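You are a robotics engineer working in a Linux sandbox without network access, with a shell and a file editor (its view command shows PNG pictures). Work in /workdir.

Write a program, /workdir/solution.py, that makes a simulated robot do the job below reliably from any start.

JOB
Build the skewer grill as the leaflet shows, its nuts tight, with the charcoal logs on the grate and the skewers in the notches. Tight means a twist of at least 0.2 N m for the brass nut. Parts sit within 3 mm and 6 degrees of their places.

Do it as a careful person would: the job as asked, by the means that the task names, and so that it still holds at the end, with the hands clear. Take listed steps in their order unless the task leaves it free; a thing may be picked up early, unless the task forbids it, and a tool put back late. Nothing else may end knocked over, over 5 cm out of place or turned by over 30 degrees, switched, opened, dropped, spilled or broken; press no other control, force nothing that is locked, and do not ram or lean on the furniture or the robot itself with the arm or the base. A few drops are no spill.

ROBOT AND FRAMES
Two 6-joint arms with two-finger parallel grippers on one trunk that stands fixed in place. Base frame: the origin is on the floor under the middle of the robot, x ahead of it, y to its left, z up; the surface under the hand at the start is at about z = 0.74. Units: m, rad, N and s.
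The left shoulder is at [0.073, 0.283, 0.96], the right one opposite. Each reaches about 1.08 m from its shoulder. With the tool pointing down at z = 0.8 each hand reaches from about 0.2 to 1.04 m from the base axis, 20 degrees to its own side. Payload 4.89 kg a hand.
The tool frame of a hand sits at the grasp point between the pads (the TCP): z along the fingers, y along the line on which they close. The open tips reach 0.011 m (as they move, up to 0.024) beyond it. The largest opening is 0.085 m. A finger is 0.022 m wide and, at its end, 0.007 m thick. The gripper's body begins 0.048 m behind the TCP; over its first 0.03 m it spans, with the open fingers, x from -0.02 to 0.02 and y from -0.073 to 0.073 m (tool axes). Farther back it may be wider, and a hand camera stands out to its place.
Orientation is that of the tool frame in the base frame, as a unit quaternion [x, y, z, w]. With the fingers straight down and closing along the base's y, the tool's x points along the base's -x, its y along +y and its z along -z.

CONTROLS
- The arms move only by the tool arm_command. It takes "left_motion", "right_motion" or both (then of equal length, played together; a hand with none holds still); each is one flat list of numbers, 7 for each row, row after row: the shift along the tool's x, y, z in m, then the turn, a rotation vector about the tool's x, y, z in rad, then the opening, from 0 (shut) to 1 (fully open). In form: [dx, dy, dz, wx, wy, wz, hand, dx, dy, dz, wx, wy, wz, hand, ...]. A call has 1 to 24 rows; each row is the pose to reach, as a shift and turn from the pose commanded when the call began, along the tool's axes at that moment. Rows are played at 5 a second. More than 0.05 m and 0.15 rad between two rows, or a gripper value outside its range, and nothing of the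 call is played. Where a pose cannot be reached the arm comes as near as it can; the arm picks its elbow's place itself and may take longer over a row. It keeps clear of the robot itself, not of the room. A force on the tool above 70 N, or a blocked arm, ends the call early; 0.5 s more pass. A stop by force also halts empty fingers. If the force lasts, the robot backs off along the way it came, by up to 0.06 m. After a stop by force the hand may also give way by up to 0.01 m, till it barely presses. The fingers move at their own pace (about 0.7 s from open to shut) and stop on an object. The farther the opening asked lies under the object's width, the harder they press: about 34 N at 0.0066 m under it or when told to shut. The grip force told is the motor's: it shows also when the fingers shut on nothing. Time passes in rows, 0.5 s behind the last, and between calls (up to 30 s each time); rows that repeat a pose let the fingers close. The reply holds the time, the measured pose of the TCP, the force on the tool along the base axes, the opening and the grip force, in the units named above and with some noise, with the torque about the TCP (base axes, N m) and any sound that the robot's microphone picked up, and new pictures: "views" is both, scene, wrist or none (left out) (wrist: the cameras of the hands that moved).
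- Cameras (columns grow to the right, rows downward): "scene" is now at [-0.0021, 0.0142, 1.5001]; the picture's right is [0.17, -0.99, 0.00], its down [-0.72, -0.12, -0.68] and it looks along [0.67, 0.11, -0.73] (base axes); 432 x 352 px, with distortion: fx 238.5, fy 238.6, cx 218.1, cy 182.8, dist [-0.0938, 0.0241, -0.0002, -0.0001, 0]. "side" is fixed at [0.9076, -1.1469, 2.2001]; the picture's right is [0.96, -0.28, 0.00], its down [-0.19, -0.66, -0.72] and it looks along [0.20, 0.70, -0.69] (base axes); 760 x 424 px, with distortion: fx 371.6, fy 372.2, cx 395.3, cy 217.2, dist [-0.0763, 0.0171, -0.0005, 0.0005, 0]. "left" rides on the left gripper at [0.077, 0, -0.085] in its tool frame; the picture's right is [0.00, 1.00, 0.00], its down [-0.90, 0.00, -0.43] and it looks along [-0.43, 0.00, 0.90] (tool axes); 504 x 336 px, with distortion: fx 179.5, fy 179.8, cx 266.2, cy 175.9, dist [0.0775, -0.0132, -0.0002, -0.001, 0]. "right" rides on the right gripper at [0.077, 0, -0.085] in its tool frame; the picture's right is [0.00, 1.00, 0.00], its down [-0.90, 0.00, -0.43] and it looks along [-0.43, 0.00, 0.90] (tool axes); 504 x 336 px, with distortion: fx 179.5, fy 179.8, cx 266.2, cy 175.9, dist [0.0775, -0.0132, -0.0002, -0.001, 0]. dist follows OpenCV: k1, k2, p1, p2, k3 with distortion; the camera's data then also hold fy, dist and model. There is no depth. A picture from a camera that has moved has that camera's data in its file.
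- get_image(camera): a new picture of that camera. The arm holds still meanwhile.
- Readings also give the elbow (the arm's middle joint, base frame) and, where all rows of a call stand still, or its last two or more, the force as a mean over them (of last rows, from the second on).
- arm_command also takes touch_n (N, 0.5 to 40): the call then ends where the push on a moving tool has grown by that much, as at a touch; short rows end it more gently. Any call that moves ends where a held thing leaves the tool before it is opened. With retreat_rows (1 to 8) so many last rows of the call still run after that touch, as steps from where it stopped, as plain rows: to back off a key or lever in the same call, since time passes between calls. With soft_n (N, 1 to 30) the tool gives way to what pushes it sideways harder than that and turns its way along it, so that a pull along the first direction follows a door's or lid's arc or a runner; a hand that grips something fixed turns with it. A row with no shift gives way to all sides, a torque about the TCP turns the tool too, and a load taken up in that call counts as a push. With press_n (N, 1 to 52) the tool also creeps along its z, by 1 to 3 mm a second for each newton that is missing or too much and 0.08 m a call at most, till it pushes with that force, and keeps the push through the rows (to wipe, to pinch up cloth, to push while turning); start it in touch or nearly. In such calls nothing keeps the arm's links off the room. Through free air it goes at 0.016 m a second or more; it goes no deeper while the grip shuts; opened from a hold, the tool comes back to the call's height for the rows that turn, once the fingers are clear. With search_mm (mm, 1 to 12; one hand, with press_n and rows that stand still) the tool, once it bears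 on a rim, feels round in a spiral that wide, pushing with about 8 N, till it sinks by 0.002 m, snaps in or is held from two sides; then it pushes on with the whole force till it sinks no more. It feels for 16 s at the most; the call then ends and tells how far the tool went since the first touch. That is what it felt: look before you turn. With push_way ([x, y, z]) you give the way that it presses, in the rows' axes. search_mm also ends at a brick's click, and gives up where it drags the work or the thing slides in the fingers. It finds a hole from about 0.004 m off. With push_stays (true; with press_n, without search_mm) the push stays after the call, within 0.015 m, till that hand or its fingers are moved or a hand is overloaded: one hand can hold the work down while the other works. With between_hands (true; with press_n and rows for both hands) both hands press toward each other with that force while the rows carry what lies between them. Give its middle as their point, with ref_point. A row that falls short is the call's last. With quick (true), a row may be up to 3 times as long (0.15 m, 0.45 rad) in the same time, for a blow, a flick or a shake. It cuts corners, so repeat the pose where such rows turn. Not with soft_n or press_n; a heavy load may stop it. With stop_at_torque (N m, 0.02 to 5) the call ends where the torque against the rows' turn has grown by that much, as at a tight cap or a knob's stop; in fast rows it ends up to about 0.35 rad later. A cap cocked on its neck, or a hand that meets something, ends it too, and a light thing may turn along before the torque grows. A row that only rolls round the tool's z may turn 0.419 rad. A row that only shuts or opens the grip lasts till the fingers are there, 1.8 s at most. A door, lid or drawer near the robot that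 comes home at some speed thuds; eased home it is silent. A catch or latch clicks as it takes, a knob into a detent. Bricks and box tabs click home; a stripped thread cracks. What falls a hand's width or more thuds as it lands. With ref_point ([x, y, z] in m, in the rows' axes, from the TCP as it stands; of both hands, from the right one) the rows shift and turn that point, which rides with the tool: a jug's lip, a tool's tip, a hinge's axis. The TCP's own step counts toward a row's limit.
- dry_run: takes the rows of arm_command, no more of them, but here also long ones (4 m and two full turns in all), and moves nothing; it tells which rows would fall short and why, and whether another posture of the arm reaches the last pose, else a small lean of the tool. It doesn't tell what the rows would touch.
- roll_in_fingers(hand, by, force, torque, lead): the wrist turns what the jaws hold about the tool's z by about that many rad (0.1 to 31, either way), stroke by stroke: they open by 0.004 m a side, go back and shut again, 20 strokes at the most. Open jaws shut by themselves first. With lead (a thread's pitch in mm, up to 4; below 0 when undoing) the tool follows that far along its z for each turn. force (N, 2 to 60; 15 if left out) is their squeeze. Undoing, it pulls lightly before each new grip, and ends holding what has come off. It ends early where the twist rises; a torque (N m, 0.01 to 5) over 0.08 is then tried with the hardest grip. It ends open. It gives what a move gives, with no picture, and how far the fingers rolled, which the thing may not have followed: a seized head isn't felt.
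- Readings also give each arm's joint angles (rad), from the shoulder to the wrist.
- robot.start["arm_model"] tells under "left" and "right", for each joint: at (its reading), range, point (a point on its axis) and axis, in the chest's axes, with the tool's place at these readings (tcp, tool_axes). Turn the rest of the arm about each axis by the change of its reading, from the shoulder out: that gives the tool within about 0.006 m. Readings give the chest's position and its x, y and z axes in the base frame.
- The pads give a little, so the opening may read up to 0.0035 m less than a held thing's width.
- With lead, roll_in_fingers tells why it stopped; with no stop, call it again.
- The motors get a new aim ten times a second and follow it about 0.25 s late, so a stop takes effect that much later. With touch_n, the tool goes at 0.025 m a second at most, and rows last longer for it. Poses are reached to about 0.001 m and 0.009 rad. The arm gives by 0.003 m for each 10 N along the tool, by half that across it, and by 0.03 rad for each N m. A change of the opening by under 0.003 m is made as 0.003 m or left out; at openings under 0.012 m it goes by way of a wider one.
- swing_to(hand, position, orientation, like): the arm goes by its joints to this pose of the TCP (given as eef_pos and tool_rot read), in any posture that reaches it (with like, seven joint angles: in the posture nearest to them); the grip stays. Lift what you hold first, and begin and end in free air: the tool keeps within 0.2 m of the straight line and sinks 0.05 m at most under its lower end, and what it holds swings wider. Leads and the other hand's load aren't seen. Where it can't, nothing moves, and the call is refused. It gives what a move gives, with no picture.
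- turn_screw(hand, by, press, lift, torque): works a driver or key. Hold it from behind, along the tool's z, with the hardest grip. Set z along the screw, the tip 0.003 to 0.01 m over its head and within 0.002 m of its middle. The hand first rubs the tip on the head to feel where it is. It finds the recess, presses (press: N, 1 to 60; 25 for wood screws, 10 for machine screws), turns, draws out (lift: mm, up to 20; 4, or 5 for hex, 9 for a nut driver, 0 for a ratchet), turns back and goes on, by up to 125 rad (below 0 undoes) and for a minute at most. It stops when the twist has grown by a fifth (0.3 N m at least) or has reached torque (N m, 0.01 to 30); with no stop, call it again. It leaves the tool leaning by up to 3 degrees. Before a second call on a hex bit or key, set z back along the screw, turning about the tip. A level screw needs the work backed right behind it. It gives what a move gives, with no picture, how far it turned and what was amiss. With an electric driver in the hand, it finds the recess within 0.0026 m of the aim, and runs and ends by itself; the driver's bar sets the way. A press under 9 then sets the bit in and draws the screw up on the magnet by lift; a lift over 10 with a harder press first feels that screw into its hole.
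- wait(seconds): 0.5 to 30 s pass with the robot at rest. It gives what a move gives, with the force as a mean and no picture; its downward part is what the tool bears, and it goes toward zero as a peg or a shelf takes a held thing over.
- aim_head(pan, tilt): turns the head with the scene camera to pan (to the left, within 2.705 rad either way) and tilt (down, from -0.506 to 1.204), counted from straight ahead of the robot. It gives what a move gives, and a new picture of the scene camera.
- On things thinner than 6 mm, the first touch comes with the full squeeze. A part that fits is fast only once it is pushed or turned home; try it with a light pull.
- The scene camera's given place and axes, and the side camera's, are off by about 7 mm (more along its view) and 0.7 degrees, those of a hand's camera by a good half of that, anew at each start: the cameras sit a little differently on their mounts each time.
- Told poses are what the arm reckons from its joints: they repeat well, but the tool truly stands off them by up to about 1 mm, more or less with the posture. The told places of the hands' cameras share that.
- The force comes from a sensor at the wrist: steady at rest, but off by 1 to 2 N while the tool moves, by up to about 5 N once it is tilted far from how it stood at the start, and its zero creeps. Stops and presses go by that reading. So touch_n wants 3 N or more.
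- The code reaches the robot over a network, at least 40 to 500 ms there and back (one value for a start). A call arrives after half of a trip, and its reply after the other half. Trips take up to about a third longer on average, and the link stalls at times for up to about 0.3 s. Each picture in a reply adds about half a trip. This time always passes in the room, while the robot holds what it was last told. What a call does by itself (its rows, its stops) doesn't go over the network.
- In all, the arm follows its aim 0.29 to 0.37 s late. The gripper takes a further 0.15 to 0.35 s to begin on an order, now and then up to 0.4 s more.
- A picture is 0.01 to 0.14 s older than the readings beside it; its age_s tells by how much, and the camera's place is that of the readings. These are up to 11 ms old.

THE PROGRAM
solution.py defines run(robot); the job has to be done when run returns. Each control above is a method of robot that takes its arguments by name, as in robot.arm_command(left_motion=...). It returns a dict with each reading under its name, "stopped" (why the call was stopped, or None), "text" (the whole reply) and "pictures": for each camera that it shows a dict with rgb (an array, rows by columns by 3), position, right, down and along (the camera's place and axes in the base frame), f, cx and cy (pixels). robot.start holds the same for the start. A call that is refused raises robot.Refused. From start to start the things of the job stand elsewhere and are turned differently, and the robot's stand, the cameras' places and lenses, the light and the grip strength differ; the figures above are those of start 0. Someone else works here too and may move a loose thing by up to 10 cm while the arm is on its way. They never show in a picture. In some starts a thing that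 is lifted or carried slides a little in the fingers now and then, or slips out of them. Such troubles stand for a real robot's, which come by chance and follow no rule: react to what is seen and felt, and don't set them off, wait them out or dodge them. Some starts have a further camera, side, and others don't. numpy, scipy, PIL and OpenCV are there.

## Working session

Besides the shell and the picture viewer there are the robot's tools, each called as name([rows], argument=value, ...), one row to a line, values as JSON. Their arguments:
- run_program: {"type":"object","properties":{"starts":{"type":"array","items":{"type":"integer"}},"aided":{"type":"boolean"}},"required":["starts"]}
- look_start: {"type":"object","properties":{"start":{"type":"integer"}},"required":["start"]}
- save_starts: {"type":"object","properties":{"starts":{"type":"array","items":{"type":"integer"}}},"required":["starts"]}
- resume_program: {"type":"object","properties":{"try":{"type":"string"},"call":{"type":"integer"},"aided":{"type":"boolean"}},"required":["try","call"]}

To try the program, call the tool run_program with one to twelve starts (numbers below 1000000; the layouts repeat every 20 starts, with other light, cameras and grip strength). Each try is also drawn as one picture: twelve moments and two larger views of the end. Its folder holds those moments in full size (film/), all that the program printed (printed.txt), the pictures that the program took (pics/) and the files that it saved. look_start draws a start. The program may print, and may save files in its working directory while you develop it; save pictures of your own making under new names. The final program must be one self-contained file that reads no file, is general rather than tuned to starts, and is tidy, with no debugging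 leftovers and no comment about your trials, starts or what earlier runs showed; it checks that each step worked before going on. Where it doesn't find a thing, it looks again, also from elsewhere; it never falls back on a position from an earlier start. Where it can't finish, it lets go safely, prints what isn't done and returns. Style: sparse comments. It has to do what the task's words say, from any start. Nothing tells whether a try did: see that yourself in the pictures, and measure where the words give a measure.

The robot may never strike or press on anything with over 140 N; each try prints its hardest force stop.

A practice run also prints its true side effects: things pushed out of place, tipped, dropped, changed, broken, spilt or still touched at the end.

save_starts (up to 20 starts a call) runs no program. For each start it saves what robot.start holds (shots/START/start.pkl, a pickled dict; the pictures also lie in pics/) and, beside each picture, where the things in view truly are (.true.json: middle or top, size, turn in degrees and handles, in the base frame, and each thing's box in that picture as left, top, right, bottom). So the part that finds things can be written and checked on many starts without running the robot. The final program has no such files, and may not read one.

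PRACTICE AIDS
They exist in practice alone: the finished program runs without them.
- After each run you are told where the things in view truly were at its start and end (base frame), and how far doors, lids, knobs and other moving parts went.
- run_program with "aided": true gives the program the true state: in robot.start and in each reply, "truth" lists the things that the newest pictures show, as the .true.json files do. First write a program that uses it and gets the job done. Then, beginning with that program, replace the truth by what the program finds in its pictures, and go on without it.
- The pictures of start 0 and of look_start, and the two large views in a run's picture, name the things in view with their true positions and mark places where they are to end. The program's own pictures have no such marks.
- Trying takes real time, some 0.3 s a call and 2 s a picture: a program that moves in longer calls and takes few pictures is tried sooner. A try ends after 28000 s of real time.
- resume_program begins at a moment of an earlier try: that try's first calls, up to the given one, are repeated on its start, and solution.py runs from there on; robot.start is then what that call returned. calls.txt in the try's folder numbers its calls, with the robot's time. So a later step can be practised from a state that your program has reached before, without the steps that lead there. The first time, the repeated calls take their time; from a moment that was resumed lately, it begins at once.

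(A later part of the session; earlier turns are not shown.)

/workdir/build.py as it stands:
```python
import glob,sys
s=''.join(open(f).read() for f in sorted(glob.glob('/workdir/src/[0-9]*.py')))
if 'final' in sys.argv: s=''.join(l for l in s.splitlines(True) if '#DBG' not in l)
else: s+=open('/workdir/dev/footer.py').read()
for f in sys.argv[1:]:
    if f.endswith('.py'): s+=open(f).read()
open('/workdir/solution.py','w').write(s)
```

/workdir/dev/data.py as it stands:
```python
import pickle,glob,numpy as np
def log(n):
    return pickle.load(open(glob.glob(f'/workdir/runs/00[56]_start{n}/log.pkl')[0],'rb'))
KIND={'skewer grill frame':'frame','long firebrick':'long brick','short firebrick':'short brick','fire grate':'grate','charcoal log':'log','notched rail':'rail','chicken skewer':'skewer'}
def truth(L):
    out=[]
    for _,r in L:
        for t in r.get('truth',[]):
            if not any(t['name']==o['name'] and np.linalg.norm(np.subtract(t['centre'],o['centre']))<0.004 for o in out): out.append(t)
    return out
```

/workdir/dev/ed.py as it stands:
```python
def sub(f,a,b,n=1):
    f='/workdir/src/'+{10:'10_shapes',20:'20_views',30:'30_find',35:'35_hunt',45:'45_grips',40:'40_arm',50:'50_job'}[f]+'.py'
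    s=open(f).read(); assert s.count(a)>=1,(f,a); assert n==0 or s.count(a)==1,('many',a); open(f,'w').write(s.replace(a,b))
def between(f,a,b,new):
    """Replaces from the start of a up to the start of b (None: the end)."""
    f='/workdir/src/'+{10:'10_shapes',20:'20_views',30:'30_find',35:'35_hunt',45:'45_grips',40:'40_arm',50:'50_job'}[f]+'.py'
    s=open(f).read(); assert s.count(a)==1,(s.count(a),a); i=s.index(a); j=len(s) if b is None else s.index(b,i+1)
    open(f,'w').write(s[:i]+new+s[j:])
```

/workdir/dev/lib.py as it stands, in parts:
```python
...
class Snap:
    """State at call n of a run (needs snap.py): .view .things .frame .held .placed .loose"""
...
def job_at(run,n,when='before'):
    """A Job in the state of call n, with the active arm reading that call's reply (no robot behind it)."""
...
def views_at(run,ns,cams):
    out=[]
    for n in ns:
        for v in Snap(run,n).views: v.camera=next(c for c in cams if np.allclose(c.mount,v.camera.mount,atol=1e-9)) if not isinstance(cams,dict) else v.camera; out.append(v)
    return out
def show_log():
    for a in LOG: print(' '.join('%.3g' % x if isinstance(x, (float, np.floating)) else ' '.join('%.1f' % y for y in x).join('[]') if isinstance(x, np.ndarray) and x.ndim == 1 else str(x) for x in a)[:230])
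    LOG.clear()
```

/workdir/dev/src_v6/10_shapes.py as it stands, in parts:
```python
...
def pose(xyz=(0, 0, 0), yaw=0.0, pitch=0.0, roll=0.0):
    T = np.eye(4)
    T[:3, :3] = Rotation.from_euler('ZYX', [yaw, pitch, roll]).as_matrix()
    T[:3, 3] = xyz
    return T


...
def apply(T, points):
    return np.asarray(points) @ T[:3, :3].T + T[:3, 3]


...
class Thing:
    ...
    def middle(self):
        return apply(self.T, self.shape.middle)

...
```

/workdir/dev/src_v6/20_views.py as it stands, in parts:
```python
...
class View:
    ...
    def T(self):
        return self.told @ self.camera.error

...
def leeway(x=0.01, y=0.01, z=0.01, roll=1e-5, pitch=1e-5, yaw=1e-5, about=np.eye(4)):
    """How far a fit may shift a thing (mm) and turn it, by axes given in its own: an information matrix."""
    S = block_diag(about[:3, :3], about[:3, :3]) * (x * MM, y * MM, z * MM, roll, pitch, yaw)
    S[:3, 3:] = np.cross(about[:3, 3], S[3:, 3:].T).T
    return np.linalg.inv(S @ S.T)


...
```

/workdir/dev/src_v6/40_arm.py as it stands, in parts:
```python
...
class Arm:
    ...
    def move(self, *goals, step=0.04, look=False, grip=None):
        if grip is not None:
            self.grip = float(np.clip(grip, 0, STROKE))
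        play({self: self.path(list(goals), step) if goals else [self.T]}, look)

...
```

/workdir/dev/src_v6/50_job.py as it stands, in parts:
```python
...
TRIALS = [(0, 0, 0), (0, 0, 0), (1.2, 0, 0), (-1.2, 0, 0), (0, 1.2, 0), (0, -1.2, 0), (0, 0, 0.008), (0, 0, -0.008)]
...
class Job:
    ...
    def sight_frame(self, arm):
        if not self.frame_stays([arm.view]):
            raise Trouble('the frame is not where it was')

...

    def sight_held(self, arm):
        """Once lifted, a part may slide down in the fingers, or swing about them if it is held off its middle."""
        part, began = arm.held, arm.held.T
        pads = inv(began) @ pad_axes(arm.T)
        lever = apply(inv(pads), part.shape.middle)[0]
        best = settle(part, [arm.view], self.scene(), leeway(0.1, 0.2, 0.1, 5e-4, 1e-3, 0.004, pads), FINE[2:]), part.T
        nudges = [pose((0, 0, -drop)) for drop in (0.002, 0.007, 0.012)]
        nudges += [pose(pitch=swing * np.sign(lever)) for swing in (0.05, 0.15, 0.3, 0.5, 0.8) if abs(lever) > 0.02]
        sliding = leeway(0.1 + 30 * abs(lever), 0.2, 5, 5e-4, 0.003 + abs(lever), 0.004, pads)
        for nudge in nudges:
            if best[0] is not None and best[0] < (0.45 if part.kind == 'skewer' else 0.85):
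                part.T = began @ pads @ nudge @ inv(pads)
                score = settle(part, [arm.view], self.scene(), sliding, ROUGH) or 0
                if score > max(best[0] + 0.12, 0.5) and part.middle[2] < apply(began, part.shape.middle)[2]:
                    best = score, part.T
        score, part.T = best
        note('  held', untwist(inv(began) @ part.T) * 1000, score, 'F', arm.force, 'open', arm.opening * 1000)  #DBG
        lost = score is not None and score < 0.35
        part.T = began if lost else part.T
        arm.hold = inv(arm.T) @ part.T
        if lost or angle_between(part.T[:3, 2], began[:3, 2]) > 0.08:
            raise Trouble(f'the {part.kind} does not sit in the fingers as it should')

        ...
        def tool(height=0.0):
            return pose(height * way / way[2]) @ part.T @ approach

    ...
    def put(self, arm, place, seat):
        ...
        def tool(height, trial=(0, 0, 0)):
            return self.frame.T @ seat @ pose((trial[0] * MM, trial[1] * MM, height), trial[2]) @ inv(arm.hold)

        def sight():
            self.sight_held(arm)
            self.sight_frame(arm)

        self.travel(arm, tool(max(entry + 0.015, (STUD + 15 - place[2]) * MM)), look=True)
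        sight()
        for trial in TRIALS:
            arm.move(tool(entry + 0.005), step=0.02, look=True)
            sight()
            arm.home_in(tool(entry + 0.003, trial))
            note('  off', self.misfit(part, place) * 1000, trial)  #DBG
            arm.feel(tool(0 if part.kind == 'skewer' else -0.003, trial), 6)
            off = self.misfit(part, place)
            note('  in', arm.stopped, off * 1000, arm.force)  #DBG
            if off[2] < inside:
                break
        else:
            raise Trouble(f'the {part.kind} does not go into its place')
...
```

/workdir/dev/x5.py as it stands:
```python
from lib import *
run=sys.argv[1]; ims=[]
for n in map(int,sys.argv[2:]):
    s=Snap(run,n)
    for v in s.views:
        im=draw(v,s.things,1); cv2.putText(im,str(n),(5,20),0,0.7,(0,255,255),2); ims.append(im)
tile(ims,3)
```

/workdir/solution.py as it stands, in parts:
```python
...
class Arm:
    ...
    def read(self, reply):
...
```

```bash
cd /workdir && cat src/45_grips.py src/40_arm.py; grep -n "nut" src/10_shapes.py; cat dev/slips.py
```

```text
# ---------------------------------------------------------------- grips

# For upright parts: the width between the pads, then heights of the finger tips and shifts along the part, the best first: mm.
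GRIPS = {'grate': (58, (5,), (-35, 35, 0)), 'log': (32, (5, 9), (0, -12, 12)), 'long brick': (18, (35, 47), (0, -15, 15, -30, 30)),
         'short brick': (18, (35, 47), (0, -15, 15)), 'rail': (4, (7,), (0, -46, 46)), 'nut': (25, (3,), (0,)),
         'skewer': (22, (3,), (0, -28.5, 28.5))}
# For parts that lie any way: the lines on which the fingers can close, and the width there in mm.
JAWS = {'grate': [((Y,), 58), ((Z,), 18)], 'log': [(fan(Z, Y, 3, np.pi), 28), (fan(Y, Z, 3, np.pi), 32), ((X,), 60)],
        'long brick': [((Y,), 18), ((Z,), 60)], 'short brick': [((Y,), 18), ((Z,), 60)], 'rail': [((Y,), 4), ((Y, Z), 22)],
        'nut': [(fan(X, Y, 8, np.pi), 25), ((Z,), 14.2)], 'skewer': [(fan(Y, Z, 12, np.pi), 22)]}
WEIGHTS = {'grate': 4, 'rail': 2.8, 'long brick': 1.5, 'short brick': 1.2, 'log': 0.4, 'nut': 0.4, 'skewer': 0.3}
MOST_LEAN = 0.96

# A grasp is the tool's pose in the part's axes; a take adds the arm, the opening, and a slight lean that the grip undoes.
Grasp = collections.namedtuple('Grasp', 'cost T width')
Take = collections.namedtuple('Take', 'cost arm grasp opening approach')


def turns_of(kind):
    count = 12 if kind == 'nut' else 2
    return [pose(yaw=a) for a in np.arange(count) * 2 * np.pi / count]


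def squeeze(kind, width):
    """The opening to ask for. The full force could break a skewer or shoot a nut out."""
    return width - 0.005 if kind in ('nut', 'skewer') else 0


def pad_axes(tool):
    """Axes between the pads: y along the line on which they close, z as near to straight up as their plane allows."""
    close = tool[:3, 1]
    return axes(tool[:3, 3], close, unit(Z - close * close[2]))


def pinch(shift, width, tips, lean):
    """The tool's pose in an upright part's axes, leaning about the line on which the fingers close."""
    tip = np.array([shift - 11 * np.cos(lean) * np.sin(2 * lean), 0, tips + 11 * abs(np.sin(lean))]) * MM
    return pose(tip, pitch=lean) @ pose((0, 0, tip_reach(width * MM))) @ DOWN


@functools.cache
def upright_grasps(kind):
    """The grasps in which a part can be put in its place.

    A leaning hand holds a heavy part by its middle only. A skewer is best held with its blunt end under the camera.
    """
    width, heights, shifts = GRIPS[kind]
    leans = (0,) if kind == 'nut' else (0, -45, 45) if kind == 'grate' else (0, -15, 15, -30, 30)
    grasps = [Grasp((lean / 15) ** 2 + WEIGHTS[kind] * abs(shift) / 50 + 2 * (tips != heights[0]) + 3 * (kind == 'skewer' and turn[0, 0] < 0),
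                    turn @ pinch(shift, width, tips, np.radians(lean)), width * MM)
              for turn, tips, shift, lean in itertools.product(turns_of(kind), heights, shifts, leans)
              if not (lean and shift and WEIGHTS[kind] > 2)]
    return sorted(grasps, key=lambda grasp: grasp.cost)


def landing(kind, grasp, width):
    """The cheapest (cost, pose over the origin) in which to set a held part down: upright, or as near to it as can be."""
    shape, back, best = SHAPES[kind], -grasp[:3, 2], (NO_WAY, None)
    for (ups, regrips, slack), easy in itertools.product(RESTS[kind], (0.7, 0)):
        up = max(ups, key=lambda up: up @ back)
        lean = angle_between(up, back)
        tilt = np.clip(lean - easy, 0, slack)
        cost = 8 * regrips + 2 * (lean - tilt) ** 2 + 3 * tilt
        if lean - tilt < MOST_LEAN and cost < best[0]:
            up = Rotation.from_rotvec(unit(turning(up, back)) * tilt).apply(up)
            T = twist(np.r_[0, 0, 0, turning(up, Z)]) @ pose(-shape.middle)
            T = raised(T, -shape.lowest(T))
            if min(gripper(min(STROKE, width + spare)).lowest(T @ grasp) for spare in (0, 0.01)) > 0.0015:
                best = cost, T
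    return best


def faces(shape, close, width):
    """Points of a part's middle plane where both pads would bear on it, and those where it is too thick for them."""
    plane = axes(shape.middle, close, unit(np.cross(close, X + 1e-6 * Y)))
    low, high = (f(apply(inv(plane), shape.corners), axis=0) for f in (np.min, np.max))
    points = apply(plane, box(np.arange(low[0] + 0.0005, high[0], 0.001), (0,), np.arange(low[2] + 0.0005, high[2], 0.001)))
    bears, thick = ([shape.depth(points + side * (width / 2 + extra) * close) > 0 for side in (1, -1)] for extra in (-0.0005, 0.001))
    return points[np.all(bears, axis=0)], points[np.any(thick, axis=0)]


def pad_places(part, A, width, bearing, thick):
    """Grasps with the tool's axes along those of A, rated by how deep, how wide and how near its middle they hold the part."""
    (x, _, z), (thick_x, _, thick_z) = (apply(inv(A), points).T for points in (bearing, thick))
    centre = apply(inv(A), part.shape.inner.mean(0))[::2]
    found, step = [], min(0.006, part.shape.radius / 8)
    for aside in np.arange(np.ceil(x.min() / step), x.max() / step) * step:
        strip = np.stack([x, z], -1)[abs(x - aside) < 0.011]
        first = strip[:, 1].min(initial=1)
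        last = min(strip[:, 1].max(initial=-1) + 0.008, thick_z[abs(thick_x - aside) < 0.013].min(initial=1) - 0.002)
        for tip in np.arange(first + 0.004, min(last, first + 0.045), 0.0025):
            patch = strip[(strip[:, 1] < tip) & (strip[:, 1] > tip - 0.038)]
            if len(patch) > 15:
                load = WEIGHTS[part.kind] * np.linalg.norm(patch.mean(0) - centre) / np.linalg.norm(patch.std(0))
                cost = (load / 8) ** 2 + 4 * max(0, 1 - (tip - first) / 0.014) ** 2 + 40 * abs(patch[:, 0].mean() - aside)
                found += [(cost, len(patch), A @ pose((aside, 0, tip - tip_reach(width))))] * int(load < 16)
    most = max((area for _, area, _ in found), default=1)
    return [(cost + 2 * (1 - area / most) ** 2, T) for cost, area, T in found]


def any_grasps(part):
    """The grasps in which a part can be lifted as it lies and set down again, the cheapest first."""
    down, grasps = -part.T[2, :3], []
    for close, width in [(close, width * MM) for ways, width in JAWS[part.kind] for close in ways if abs(close @ down) < 0.75]:
        bearing, thick = faces(part.shape, close, width)
        plumb = axes(part.shape.middle, close, unit(down - close * (close @ down)))
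        for lean in np.radians((0, -12, 12, -25, 25, -37, 37, -45, 45, -52, 52)):
            A = plumb @ pose(pitch=lean)
            tilt = angle_between(A[:3, 2], down)
            places = pad_places(part, A, width, bearing, thick) if tilt < MOST_LEAN else []
            for (cost, T), flip in itertools.product(places, (np.eye(4), pose(yaw=np.pi))):
                if gripper(width).lowest(part.T @ T @ flip) > TABLE + 0.0015:
                    grasps.append(Grasp(cost + 2 * tilt ** 2 + landing(part.kind, T @ flip, width)[0], T @ flip, width))
    return sorted((grasp for grasp in grasps if grasp.cost < NO_WAY), key=lambda grasp: grasp.cost)


def fingertip_places(part, goal, failures):
    """Tool poses, in a part's axes, with the shut fingertips on its top and the hand leaning toward the goal: the best first."""
    points, normals, _ = part.shape.skin
    tops = apply(part.T, points[normals @ part.T[2, :3] > 0.85])
    tops = tops[np.unique((tops / 0.006).round(), axis=0, return_index=True)[1]]
    tops = tops[np.argsort(np.linalg.norm(tops - part.middle, axis=1))[:40]]
    pads = apply(pose((0, 0, tip_reach(0))), box((-11, 11), (-7, 7), (0,)) * MM)
    axis, rated = unit(np.cross(Z, apply(goal, part.shape.middle) - part.middle)), []
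    for yaw, lean in itertools.product(np.arange(8) * np.pi / 4, (0, 0.35, 0.7)):
        T = tool_pose((0, 0, 0), yaw_of(part.T) + yaw, lean * axis)
        corners = apply(T, pads)
        tip = corners[corners[:, 2] < corners[:, 2].min() + 0.002].mean(0)
        for top in tops:
            tool = pose(top - tip) @ T
            cost = 100 * np.linalg.norm((top - part.middle)[:2]) + 3 * lean ** 2 + sum(np.allclose(F, tool, atol=0.01) for F in failures[-8:])
            rated.append((cost, inv(part.T) @ tool))
    return [touch for _, touch in sorted(rated, key=lambda pair: pair[0])]


def hand_gap(T, opening, things):
    """The room round the hand at a pose; the table counts only where the hand all but touches it."""
    hand = gripper(opening)
    return clearance(hand, T, things) if hand.lowest(T) > TABLE + 0.0015 else -1


# ---------------------------------------------------------------- arms

DOWN = np.diag([-1.0, 1.0, -1.0, 1.0])
GRIPPERS = {}
NO_WAY = 100
SPAN = 0.811
WEDGE = Shape([np.vstack([box((-213, 213), (-4, 165), (0,)), box((-213, 213), (148, 165), (272,))])], step=12)


class Trouble(Exception):
    """Something went otherwise than planned; a new look may mend it."""


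class Stuck(Exception):
    """The job cannot go on."""


def gripper(opening):
    key = round(opening / 0.002)
    if key not in GRIPPERS:
        GRIPPERS[key] = Shape(finger_solids(key * 0.002) + PALM + HOUSINGS, step=7)
    return GRIPPERS[key]


def clearance(shape, T, things, enough=0.03):
    """The least gap between a shape at T and the things; below zero where they overlap."""
    least, middle = enough, apply(T, shape.middle)
    for thing in things:
        other = WEDGE if thing.kind == 'leaflet' else thing.shape
        if np.linalg.norm(thing.middle - middle) > shape.radius + other.radius + enough:
            continue
        between = inv(thing.T) @ T
        for solid, points in ((other, apply(between, shape.points)), (shape, apply(inv(between), other.points))):
            points = points[((points > solid.low - enough) & (points < solid.high + enough)).all(1)]
            if len(points):
                least = min(least, -solid.depth(points).max())
    return least


def lean_and_yaw(T):
    up = -T[:3, 2]
    lean = unit(np.cross((0, 0, 1), up)) * np.arccos(np.clip(up[2], -1, 1))
    return lean, yaw_of(twist(np.r_[0, 0, 0, -lean]) @ T @ DOWN)


def tool_pose(xyz, yaw, lean=(0, 0, 0)):
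    return twist(np.r_[xyz, lean]) @ pose(yaw=yaw) @ DOWN


def told_tool(reply, side):
    T = pose(reply[side + '_eef_pos'])
    T[:3, :3] = Rotation.from_quat(reply[side + '_tool_rot']).as_matrix()
    return T


class Arm:
    def __init__(self, robot, side):
        self.robot, self.side, self.sign = robot, side, 1 if side == 'left' else -1
        model = robot.start['arm_model'][side]
        self.base = np.add(robot.start['chest position'], model['point'][0])
        self.camera = Camera(inv(told_tool(robot.start, side)) @ camera_pose(robot.start['pictures'][side]))
        self.grip, self.shut, self.held, self.hold = STROKE, 0, None, None
        self.read(robot.start)

    def read(self, reply):
        side = self.side
        self.T = told_tool(reply, side)
        self.opening, self.force = reply[side + '_opening'], np.array(reply[side + '_force'])
        self.stopped, self.view = reply['stopped'], None
        picture = (reply.get('pictures') or {}).get(side)
        if picture:
            self.view = View(self.camera, picture, self.T, self.opening)
        if self.held:
            self.held.T = self.T @ self.hold
            if 'left the tool' in (self.stopped or '') or self.opening < self.shut + 0.0015:
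                kind, self.held = self.held.kind, None
                raise Trouble(f'the {kind} has slipped out of the fingers')

    def posture(self, T):
        """The arm's heading, how far it is stretched, and the turn of its last joint, for a tool pose."""
        wrist = T[:3, 3] - 0.242 * T[:3, 2] - self.base
        heading = np.arctan2(wrist[1], wrist[0]) + self.sign * np.arcsin(min(1, 0.134 / np.hypot(*wrist[:2])))
        c, s = np.cos(heading), np.sin(heading)
        joint = wrist - 0.1 * unit(np.cross(T[:3, 2], (-s, c, 0)))
        return heading, np.hypot(joint @ (c, s, 0), joint[2]), wrap(lean_and_yaw(T)[1] - heading)

    def strain(self, *poses):
        """Zero for easy poses, 1 at the limits of reach, more beyond them."""
        postures = [self.posture(T) for T in poses]
        return max(max(0, (span - 0.7) / (SPAN - 0.702), (0.3 - span) / 0.1, (abs(roll) - 2.6) / 0.33) for _, span, roll in postures)

    def effort(self, T, lift):
        strain = self.strain(T, raised(T, lift))
        return strain ** 2 + NO_WAY * (strain > 1)

    def line(self, A, B, step=0.04):
        (lean_a, _), (lean_b, _) = lean_and_yaw(A), lean_and_yaw(B)
        (head_a, _, roll_a), (head_b, _, roll_b) = self.posture(A), self.posture(B)
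        if abs(roll_b) > 3:
            roll_b = roll_a + wrap(roll_b - roll_a)
        turn = abs(head_b + roll_b - head_a - roll_a) + 0.3 * abs(head_b - head_a) + np.linalg.norm(lean_b - lean_a)
        count = max(np.linalg.norm(B[:3, 3] - A[:3, 3]) / step, turn / 0.13, 1)
        if count <= 1.5:
            shares = np.arange(1, np.ceil(count) + 1) / np.ceil(count)
        else:
            shares = np.cumsum([0.5] + [1] * int(np.ceil(count - 1)) + [0.5])
        out = []
        for t in shares / shares[-1]:
            xyz, lean = A[:3, 3] + t * (B[:3, 3] - A[:3, 3]), lean_a + t * (lean_b - lean_a)
            heading = self.posture(tool_pose(xyz, 0, lean))[0]
            out.append(self.within_reach(tool_pose(xyz, heading + roll_a + t * (roll_b - roll_a), lean)))
        return out

    def within_reach(self, T):
        for _ in range(3):
            T = pose(max(0, self.posture(T)[1] - SPAN) * unit((self.base - T[:3, 3]) * (1, 1, 0))) @ T
        return T

    def path(self, goals, step=0.04):
        return [T for A, B in zip([self.T] + goals, goals) for T in self.line(A, B, step)]

    def rows(self, poses):
        return [float(x) for T in poses for x in (*untwist(inv(self.T) @ T), self.grip / STROKE)]

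    def move(self, *goals, step=0.04, look=False, grip=None):
        if grip is not None:
            self.grip = float(np.clip(grip, 0, STROKE))
        play({self: self.path(list(goals), step) if goals else [self.T]}, look)

    def feel(self, goal, force, look=False):
        """Moves slowly to the goal. Tells whether a touch ended the move."""
        play({self: self.path([goal], 0.005)}, look, touch_n=force)
        return self.stopped is not None

    def home_in(self, goal):
        """Moves till the ends of the held part lie as the goal has them."""
        ends = apply(self.hold, box(*zip(self.held.shape.low, self.held.shape.high)))
        for _ in range(4):
            self.move(goal)
            if abs(apply(self.T, ends) - apply(goal, ends))[:, :2].max() < 0.5 * MM:
                break

    def roll(self, **options):
        reply = self.robot.roll_in_fingers(hand=self.side, **options)
        self.read(reply)
        self.grip = self.opening
        return reply.get('fingers rolled', 0)


def play(paths, look=False, **options):
    """Plays the arms' paths together. A stop that was asked for ends them early; any other is a trouble."""
    count = max(map(len, paths.values())) + look
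    for first in range(0, count, 24):
        rows = range(first, min(first + 24, count))
        motions = {arm.side + '_motion': arm.rows([poses[min(i, len(poses) - 1)] for i in rows]) for arm, poses in paths.items()}
        if look and (options or rows[-1] == count - 1):
            options['views'] = 'wrist'
        reply = next(iter(paths)).robot.arm_command(**motions, **options)
        for arm in paths:
            arm.read(reply)
        if reply['stopped'] and not options.keys() & {'touch_n', 'stop_at_torque'}:
            raise Trouble(f'an arm was stopped: {reply["stopped"]}')
        if reply['stopped']:
            break
1:"""Builds the skewer grill: grate, logs, bricks, rails, nuts and skewers, in the leaflet's order."""
221:def nut_shape():
234:    'nut': nut_shape(),
252:    'nut': [((Z,), 0, 0.4), (fan(X, Y, 24), 1, 0.2), ((-Z,), 2, 0)],
import glob,pickle,sys,numpy as np,os,re
import replay as RP
for d in sorted(glob.glob('/workdir/runs/0*')):
    run=os.path.basename(d)
    if int(run[:3])<int(sys.argv[1]) or not os.path.exists(d+'/notes.txt'): continue
    calls=pickle.load(open(d+'/log.pkl','rb'))[1]; L=open(d+'/notes.txt').read().split('\n')
    shut=None; lifts=0
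    for l in L:
        w=l.split()
        if len(w)<2: continue
        if w[1] in('choose','shift'): kind=w[2]
        if w[1]=='shut': shut=int(w[0]); lifts+=1
        m=re.match(r'\d+ +held \[(.*?)\]',l)
        slid=m and (abs(np.array(m[1].split(),float))>[1.5,1.5,1.5,40,40,40]).any()
        if 'TEXT' in l and 'left the tool' in l or slid:
            n=int(w[0]); r=calls[n-1][2]; side='left' if 'left_motion' in calls[n-1][1] else 'right'
            p0=np.array(calls[shut-1][2][side+'_eef_pos']); p=np.array(r[side+'_eef_pos'])
            print(run,n,kind,'call+%d'%(n-shut),'t=%.1f..%.1f'%(calls[n-2][2]['t']-calls[shut-1][2]['t'],r['t']-calls[shut-1][2]['t']),'dxy %.0f dz %.0f'%(np.linalg.norm((p-p0)[:2])*1000,(p-p0)[2]*1000),m[1] if slid else 'OUT')
    print('   ',run,lifts,'lifts')
```

```bash
cd /workdir/dev && export OMP_NUM_THREADS=1 OPENBLAS_NUM_THREADS=1 && sed -n 215,256p ../src/10_shapes.py; python3 slips.py 18; awk '$1>=145 && $1<=160' ../runs/025_start214/notes.txt | grep -v "stays\|hunt" | cut -c1-190; python3 x5.py 025_start214 152 153 154 161 165 171 177 183 189
```

```text
def log_shape():
    return Shape([prism(16.1, (-30, 30), 6, 0) + (0, 0, 14)], holes=[(pose((30 * s, 0, 14), pitch=s * QUARTER), 4.9) for s in (1, -1)])


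def nut_shape():
    return Shape([prism(12.5, (4, 14.2), 24), prism(6.5, (0, 4), 16)], holes=[(pose((0, 0, 14.2)), 3.3), (pose(pitch=np.pi), 3.3)])


SHAPES = {
    'leaflet': Shape([np.vstack([box((-210, 210), (0, 1), (5,)), box((-210, 210), (152, 153), (268,))])], step=10),
    'board': Shape([box((-113, 113), (-113, 113), (0, BOARD))], step=6),
    'frame': frame_shape(),
    'grate': grate_shape(),
    'log': log_shape(),
    'long brick': brick_shape(116),
    'short brick': brick_shape(89),
    'rail': rail_shape(),
    'nut': nut_shape(),
    'skewer': skewer_shape(),
}


def fan(first, second, count, arc=2 * np.pi):
    return [first * np.cos(a) + second * np.sin(a) for a in np.arange(count) * arc / count]


# How a part can lie: which of its directions point up, how many regrips that is from upright,
# and from what tilt it settles there by itself.
BRICK_RESTS = [((Z, -Z), 0, 0), ((X, -X), 1, 0), ((Y, -Y), 2, 0)]
RESTS = {
    'grate': [((Z,), 0, 0.85), ((X, -X, Y, -Y), 1, 0), ((-Z,), 2, 0)],
    'log': [(fan(Z, Y, 6), 0, 0.3), ((X, -X), 1, 0)],
    'long brick': BRICK_RESTS,
    'short brick': BRICK_RESTS,
    'rail': [((Z,), 0, 0.9), ([s * Y * np.sin(2.06) + Z * np.cos(2.06) for s in (1, -1)], 1, 0)],
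    'nut': [((Z,), 0, 0.4), (fan(X, Y, 24), 1, 0.2), ((-Z,), 2, 0)],
    'skewer': [(fan(Z, Y, 72), 0, 0.3)],
}


018_start100 220 nut call+2 t=2.9..6.0 dxy 82 dz 122 -0.0 0.0 -13.9 0.0 0.0 0.0
018_start100 258 nut call+2 t=2.8..4.7 dxy 9 dz 135 OUT
018_start100 289 nut call+2 t=2.9..7.9 dxy 209 dz 101 OUT
018_start100 306 nut call+2 t=2.8..4.9 dxy 1 dz 136 OUT
018_start100 316 nut call+2 t=2.8..5.3 dxy 95 dz 135 OUT
018_start100 336 nut call+2 t=2.8..4.9 dxy 2 dz 136 OUT
    018_start100 29 lifts
018_start101 150 rail call+2 t=2.9..4.9 dxy 3 dz 135 OUT
    018_start101 11 lifts
018_start103 52 log call+2 t=2.9..7.5 dxy 385 dz 121 -0.0 -0.0 -4.2 -0.0 -0.2 -1.4
018_start103 98 long call+1 t=0.0..2.9 dxy 0 dz 30 -0.1 0.0 -6.2 -0.0 1.9 0.0
018_start103 99 long call+2 t=2.9..5.7 dxy 118 dz 141 OUT
018_start103 183 short call+2 t=2.9..8.8 dxy 623 dz 119 -0.1 0.0 -5.1 -0.0 0.9 -0.2
018_start103 246 nut call+1 t=0.0..2.8 dxy 0 dz 30 OUT
    018_start103 22 lifts
    018_start104 20 lifts
018_start106 76 log call+2 t=2.6..6.0 dxy 269 dz 134 OUT
018_start106 149 long call+2 t=2.7..7.6 dxy 497 dz 122 0.1 -0.1 -4.9 0.0 -1.0 -1.2
018_start106 188 short call+2 t=2.7..5.6 dxy 194 dz 136 OUT
018_start106 283 nut call+2 t=2.7..5.4 dxy 197 dz 136 OUT
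    018_start106 28 lifts
    018_start107 19 lifts
    018_start109 22 lifts
    018_start110 21 lifts
    019_start109 0 lifts
    019_start110 0 lifts
    020_start106 0 lifts
    020_start110 0 lifts
    021_start11 9 lifts
    022_start100 8 lifts
    023_start11 2 lifts
    024_start11 2 lifts
    025_start202 20 lifts
025_start205 170 short call+1 t=0.0..2.6 dxy 1 dz 30 OUT
025_start205 276 nut call+1 t=0.0..2.7 dxy 0 dz 30 OUT
    025_start205 24 lifts
    025_start208 20 lifts
025_start211 153 short call+2 t=2.6..6.6 dxy 330 dz 123 OUT
025_start211 223 rail call+1 t=0.0..2.1 dxy 0 dz 28 OUT
025_start211 270 nut call+2 t=2.6..4.3 dxy 15 dz 135 OUT
    025_start211 28 lifts
025_start212 112 long call+2 t=3.0..7.9 dxy 341 dz 121 0.1 0.2 -4.4 0.0 -1.4 2.9
025_start212 248 nut call+1 t=0.0..2.3 dxy 1 dz 28 OUT
025_start212 258 nut call+1 t=0.0..2.6 dxy 0 dz 30 OUT
    025_start212 22 lifts
    025_start213 22 lifts
025_start214 33 grate call+2 t=2.7..8.2 dxy 185 dz 122 -2.2 -0.1 -6.0 0.4 180.5 -5.0
025_start214 67 log call+2 t=2.7..4.7 dxy 20 dz 135 OUT
025_start214 165 long call+13 t=20.8..22.1 dxy 313 dz 94 0.1 0.1 -7.9 0.0 -0.9 1.5
025_start214 215 long call+2 t=2.7..7.5 dxy 421 dz 119 0.0 0.0 -5.5 -0.0 -0.4 -0.9
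025_start214 322 nut call+2 t=2.8..5.9 dxy 161 dz 135 OUT
025_start214 341 nut call+3 t=8.5..10.3 dxy 156 dz 101 OUT
    025_start214 27 lifts
    025_start215 7 lifts
145   in row 15 (left hand): TOUCH [0.2 0.1 -0.1 -1.2 0.3 1.5] [-0.6 0.3 0.7]
147 choose long brick [818.7 335.5] (-63.4, -58.0) 1.11 left lean 0 gcost 0 open 48 roll 0
148   part [0.4 -0.1 -0.0 0.0 0.0 0.6] 1
149   part [0.0 0.1 -0.0 0.0 -0.0 -0.3] 1
151   part [-0.3 -0.2 -0.0 -0.0 0.0 4.6] 0.967
152   shut 17.9 [-1.2 0.0 0.1] [0.4 -0.5 1.1 1.4 6.2 3.9]
152   gripped [0.1 0.3 -0.0 -0.1 0.0 -4.9]
153   held [0.0 0.0 -0.0 -0.1 0.0 -0.1] 1 F [-0.8 0.0 -2.4] open 17.9
154   held [0.0 0.0 -0.0 -0.0 -0.0 0.4] 0.95 F [-0.1 0.9 -1.5] open 17.9
154   frame [-0.6 0.1 0.0 -0.0 -0.0 -3.6] 0.811
155   held [0.0 0.0 -0.0 -0.0 -0.0 0.6] 0.95 F [-0.5 -0.2 -1.4] open 17.9
155   frame [0.0 0.0 0.2 0.0 0.0 0.5] 0.788
156   off [-0.4 -0.3 62.9 -0.2 3.3 0.7] (0, 0, 0)
157   in row 4 (left hand): TOUCH [-0.4 -0.2 57.7 -0.2 6.1 0.7] [-1.3 1.5 -1.9]
158   held [-0.0 -0.0 -0.0 0.0 0.2 -0.6] 1 F [-1.0 0.2 -2.7] open 17.9
158   frame [0.3 -0.6 -0.2 -0.0 -0.0 -2.7] 0.819
159   off [0.2 0.0 63.1 4.1 -3.5 2.8] (0, 0, 0)
160   in row 4 (left hand): TOUCH [-1.1 0.3 57.4 4.1 -0.7 2.8] [-0.8 0.4 -2.1]
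```

View /workdir/view/a.png

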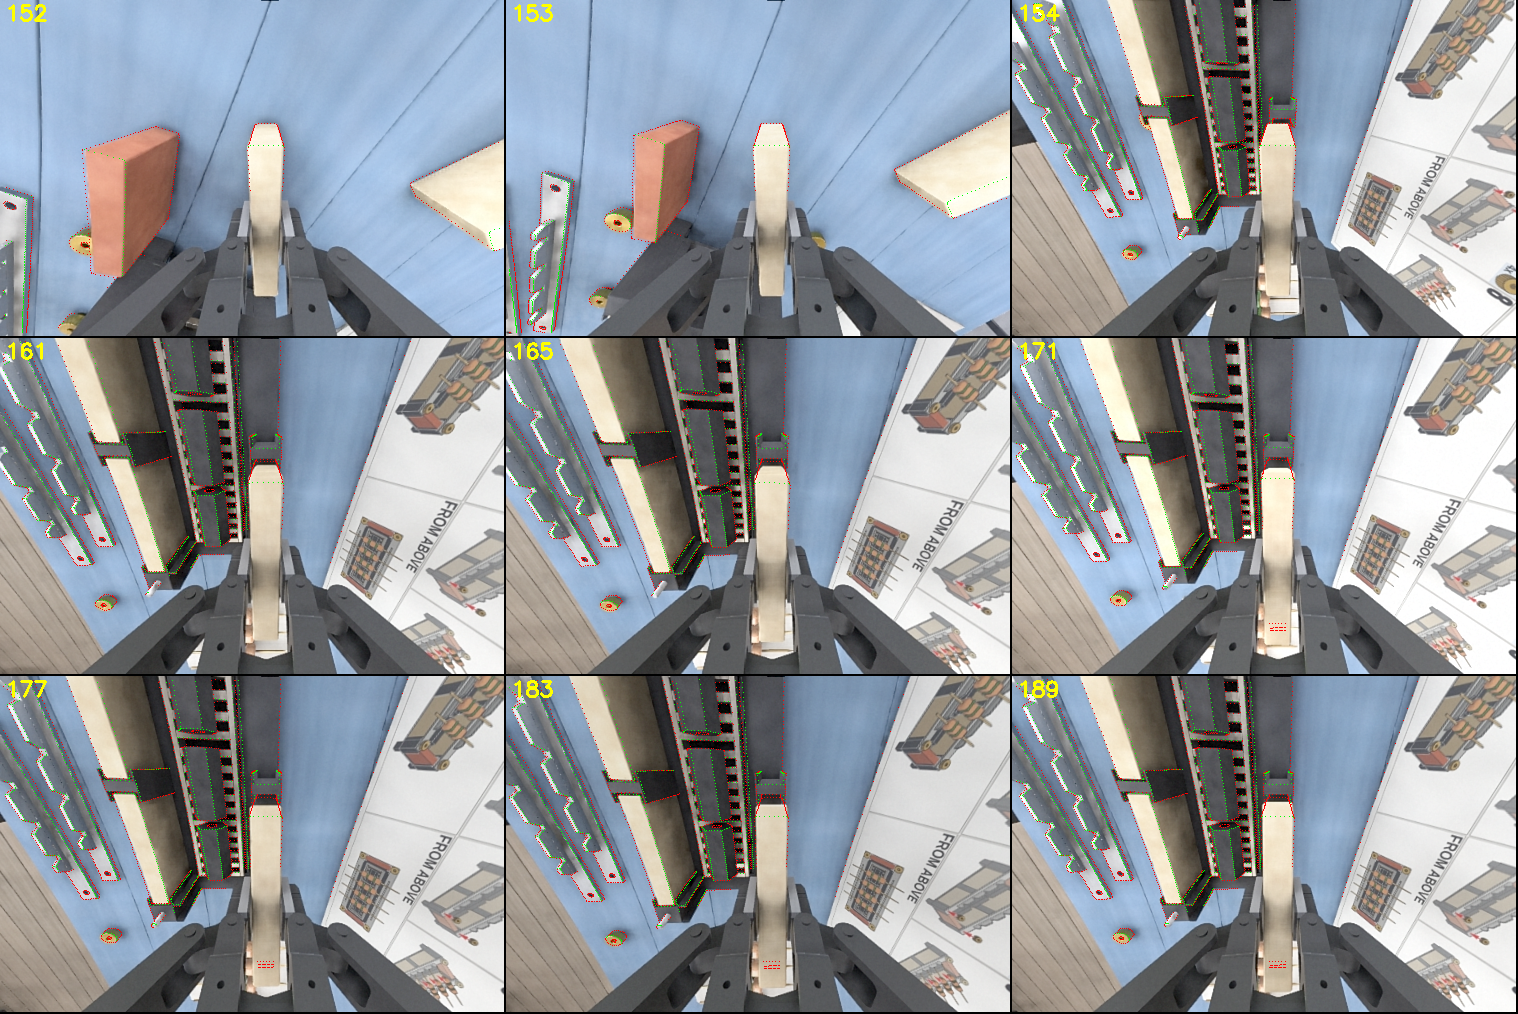

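```bash
cd /workdir/dev && export OMP_NUM_THREADS=1 OPENBLAS_NUM_THREADS=1 && cat > e2.py <<'E'
from ed import *
sub(50,'''    def sight_held(self, arm):
        """Once lifted, a part may slide down in the fingers, or swing about them if it is held off its middle."""''','''    def sight_held(self, arm, knocked=False):
        """A lifted part may slide down in the fingers, or swing about them if it is held off its middle or has met something."""''')
sub(50,'''        nudges = [pose((0, 0, -drop)) for drop in (0.002, 0.007, 0.012)]
        nudges += [pose(pitch=swing * np.sign(lever)) for swing in (0.05, 0.15, 0.3, 0.5, 0.8) if abs(lever) > 0.02]
        sliding = leeway(0.1 + 30 * abs(lever), 0.2, 5, 5e-4, 0.003 + abs(lever), 0.004, pads)
''','''        ways = (1, -1) if knocked else [np.sign(lever)] if abs(lever) > 0.02 else []
        nudges = [pose((0, 0, -drop)) for drop in (0.002, 0.007, 0.012) if not knocked]
        nudges += [pose(pitch=swing * way) for swing in (0.05, 0.15, 0.3, 0.5, 0.8) for way in ways]
        sliding = leeway(0.1 + 30 * abs(lever), 0.2, 5, 5e-4, 0.003 + max(abs(lever), 0.05 * knocked), 0.004, pads)
''')
sub(50,"if score > max(best[0] + 0.12, 0.5) and part.middle[2] < apply(began, part.shape.middle)[2]:","if score > max(best[0] + 0.12, 0.5) and (knocked or part.middle[2] < apply(began, part.shape.middle)[2]):")
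sub(50,'''        def sight():
            self.sight_held(arm)
            self.sight_frame(arm)
''','''        def sight(knocked=False):
            self.sight_held(arm, knocked)
            self.sight_frame(arm)
''')
sub(50,'''        for trial in TRIALS:
            arm.move(tool(entry + 0.005), step=0.02, look=True)
            sight()
''','''        for tried, trial in enumerate(TRIALS):
            arm.move(tool(entry + 0.005), step=0.02, look=True)
            sight(tried > 0)
''')
sub(45,'The full force could break a skewer or shoot a nut out.','The full force could break a skewer, and a nut needs less.')
E
python3 e2.py; cat > z8.py <<'E'
from lib import *
run='025_start214'
hold=Snap(run,158).hold
for n in (158,161,165,171,189):
    j=job_at(run,n); a=j.active; a.hold=hold.copy(); a.held.T=a.T@hold; a.view=views_at(run,[n],[x.camera for x in j.arms])[0]
    try: j.sight_held(a,True)
    except Trouble as e: print(e)
    hold=a.hold; show_log()
E
python3 z8.py
```

```text
  held [-0.0 -0.0 -0.0 0.0 0.2 -0.6] 1 F [-1.0 0.2 -2.7] open 17.9
  held [-0.0 -0.1 -0.0 0.0 0.1 -1.3] 0.725 F [-0.6 0.0 -2.6] open 17.9
  held [-4.6 0.0 -3.5 -0.4 75.7 1.2] 0.762 F [-0.5 0.4 -2.8] open 17.9
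the long brick does not sit in the fingers as it should
  held [7.1 0.1 -6.0 0.5 -92.0 -0.3] 0.793 F [-0.6 0.2 -2.2] open 17.9
  held [0.0 -0.1 -0.0 -0.0 -0.1 -0.5] 0.783 F [-0.1 0.9 -2.0] open 17.9
```

```bash
cd /workdir && python3 build.py && python3 -c "import ast;ast.parse(open('solution.py').read())"
```

```text
(no output)
```

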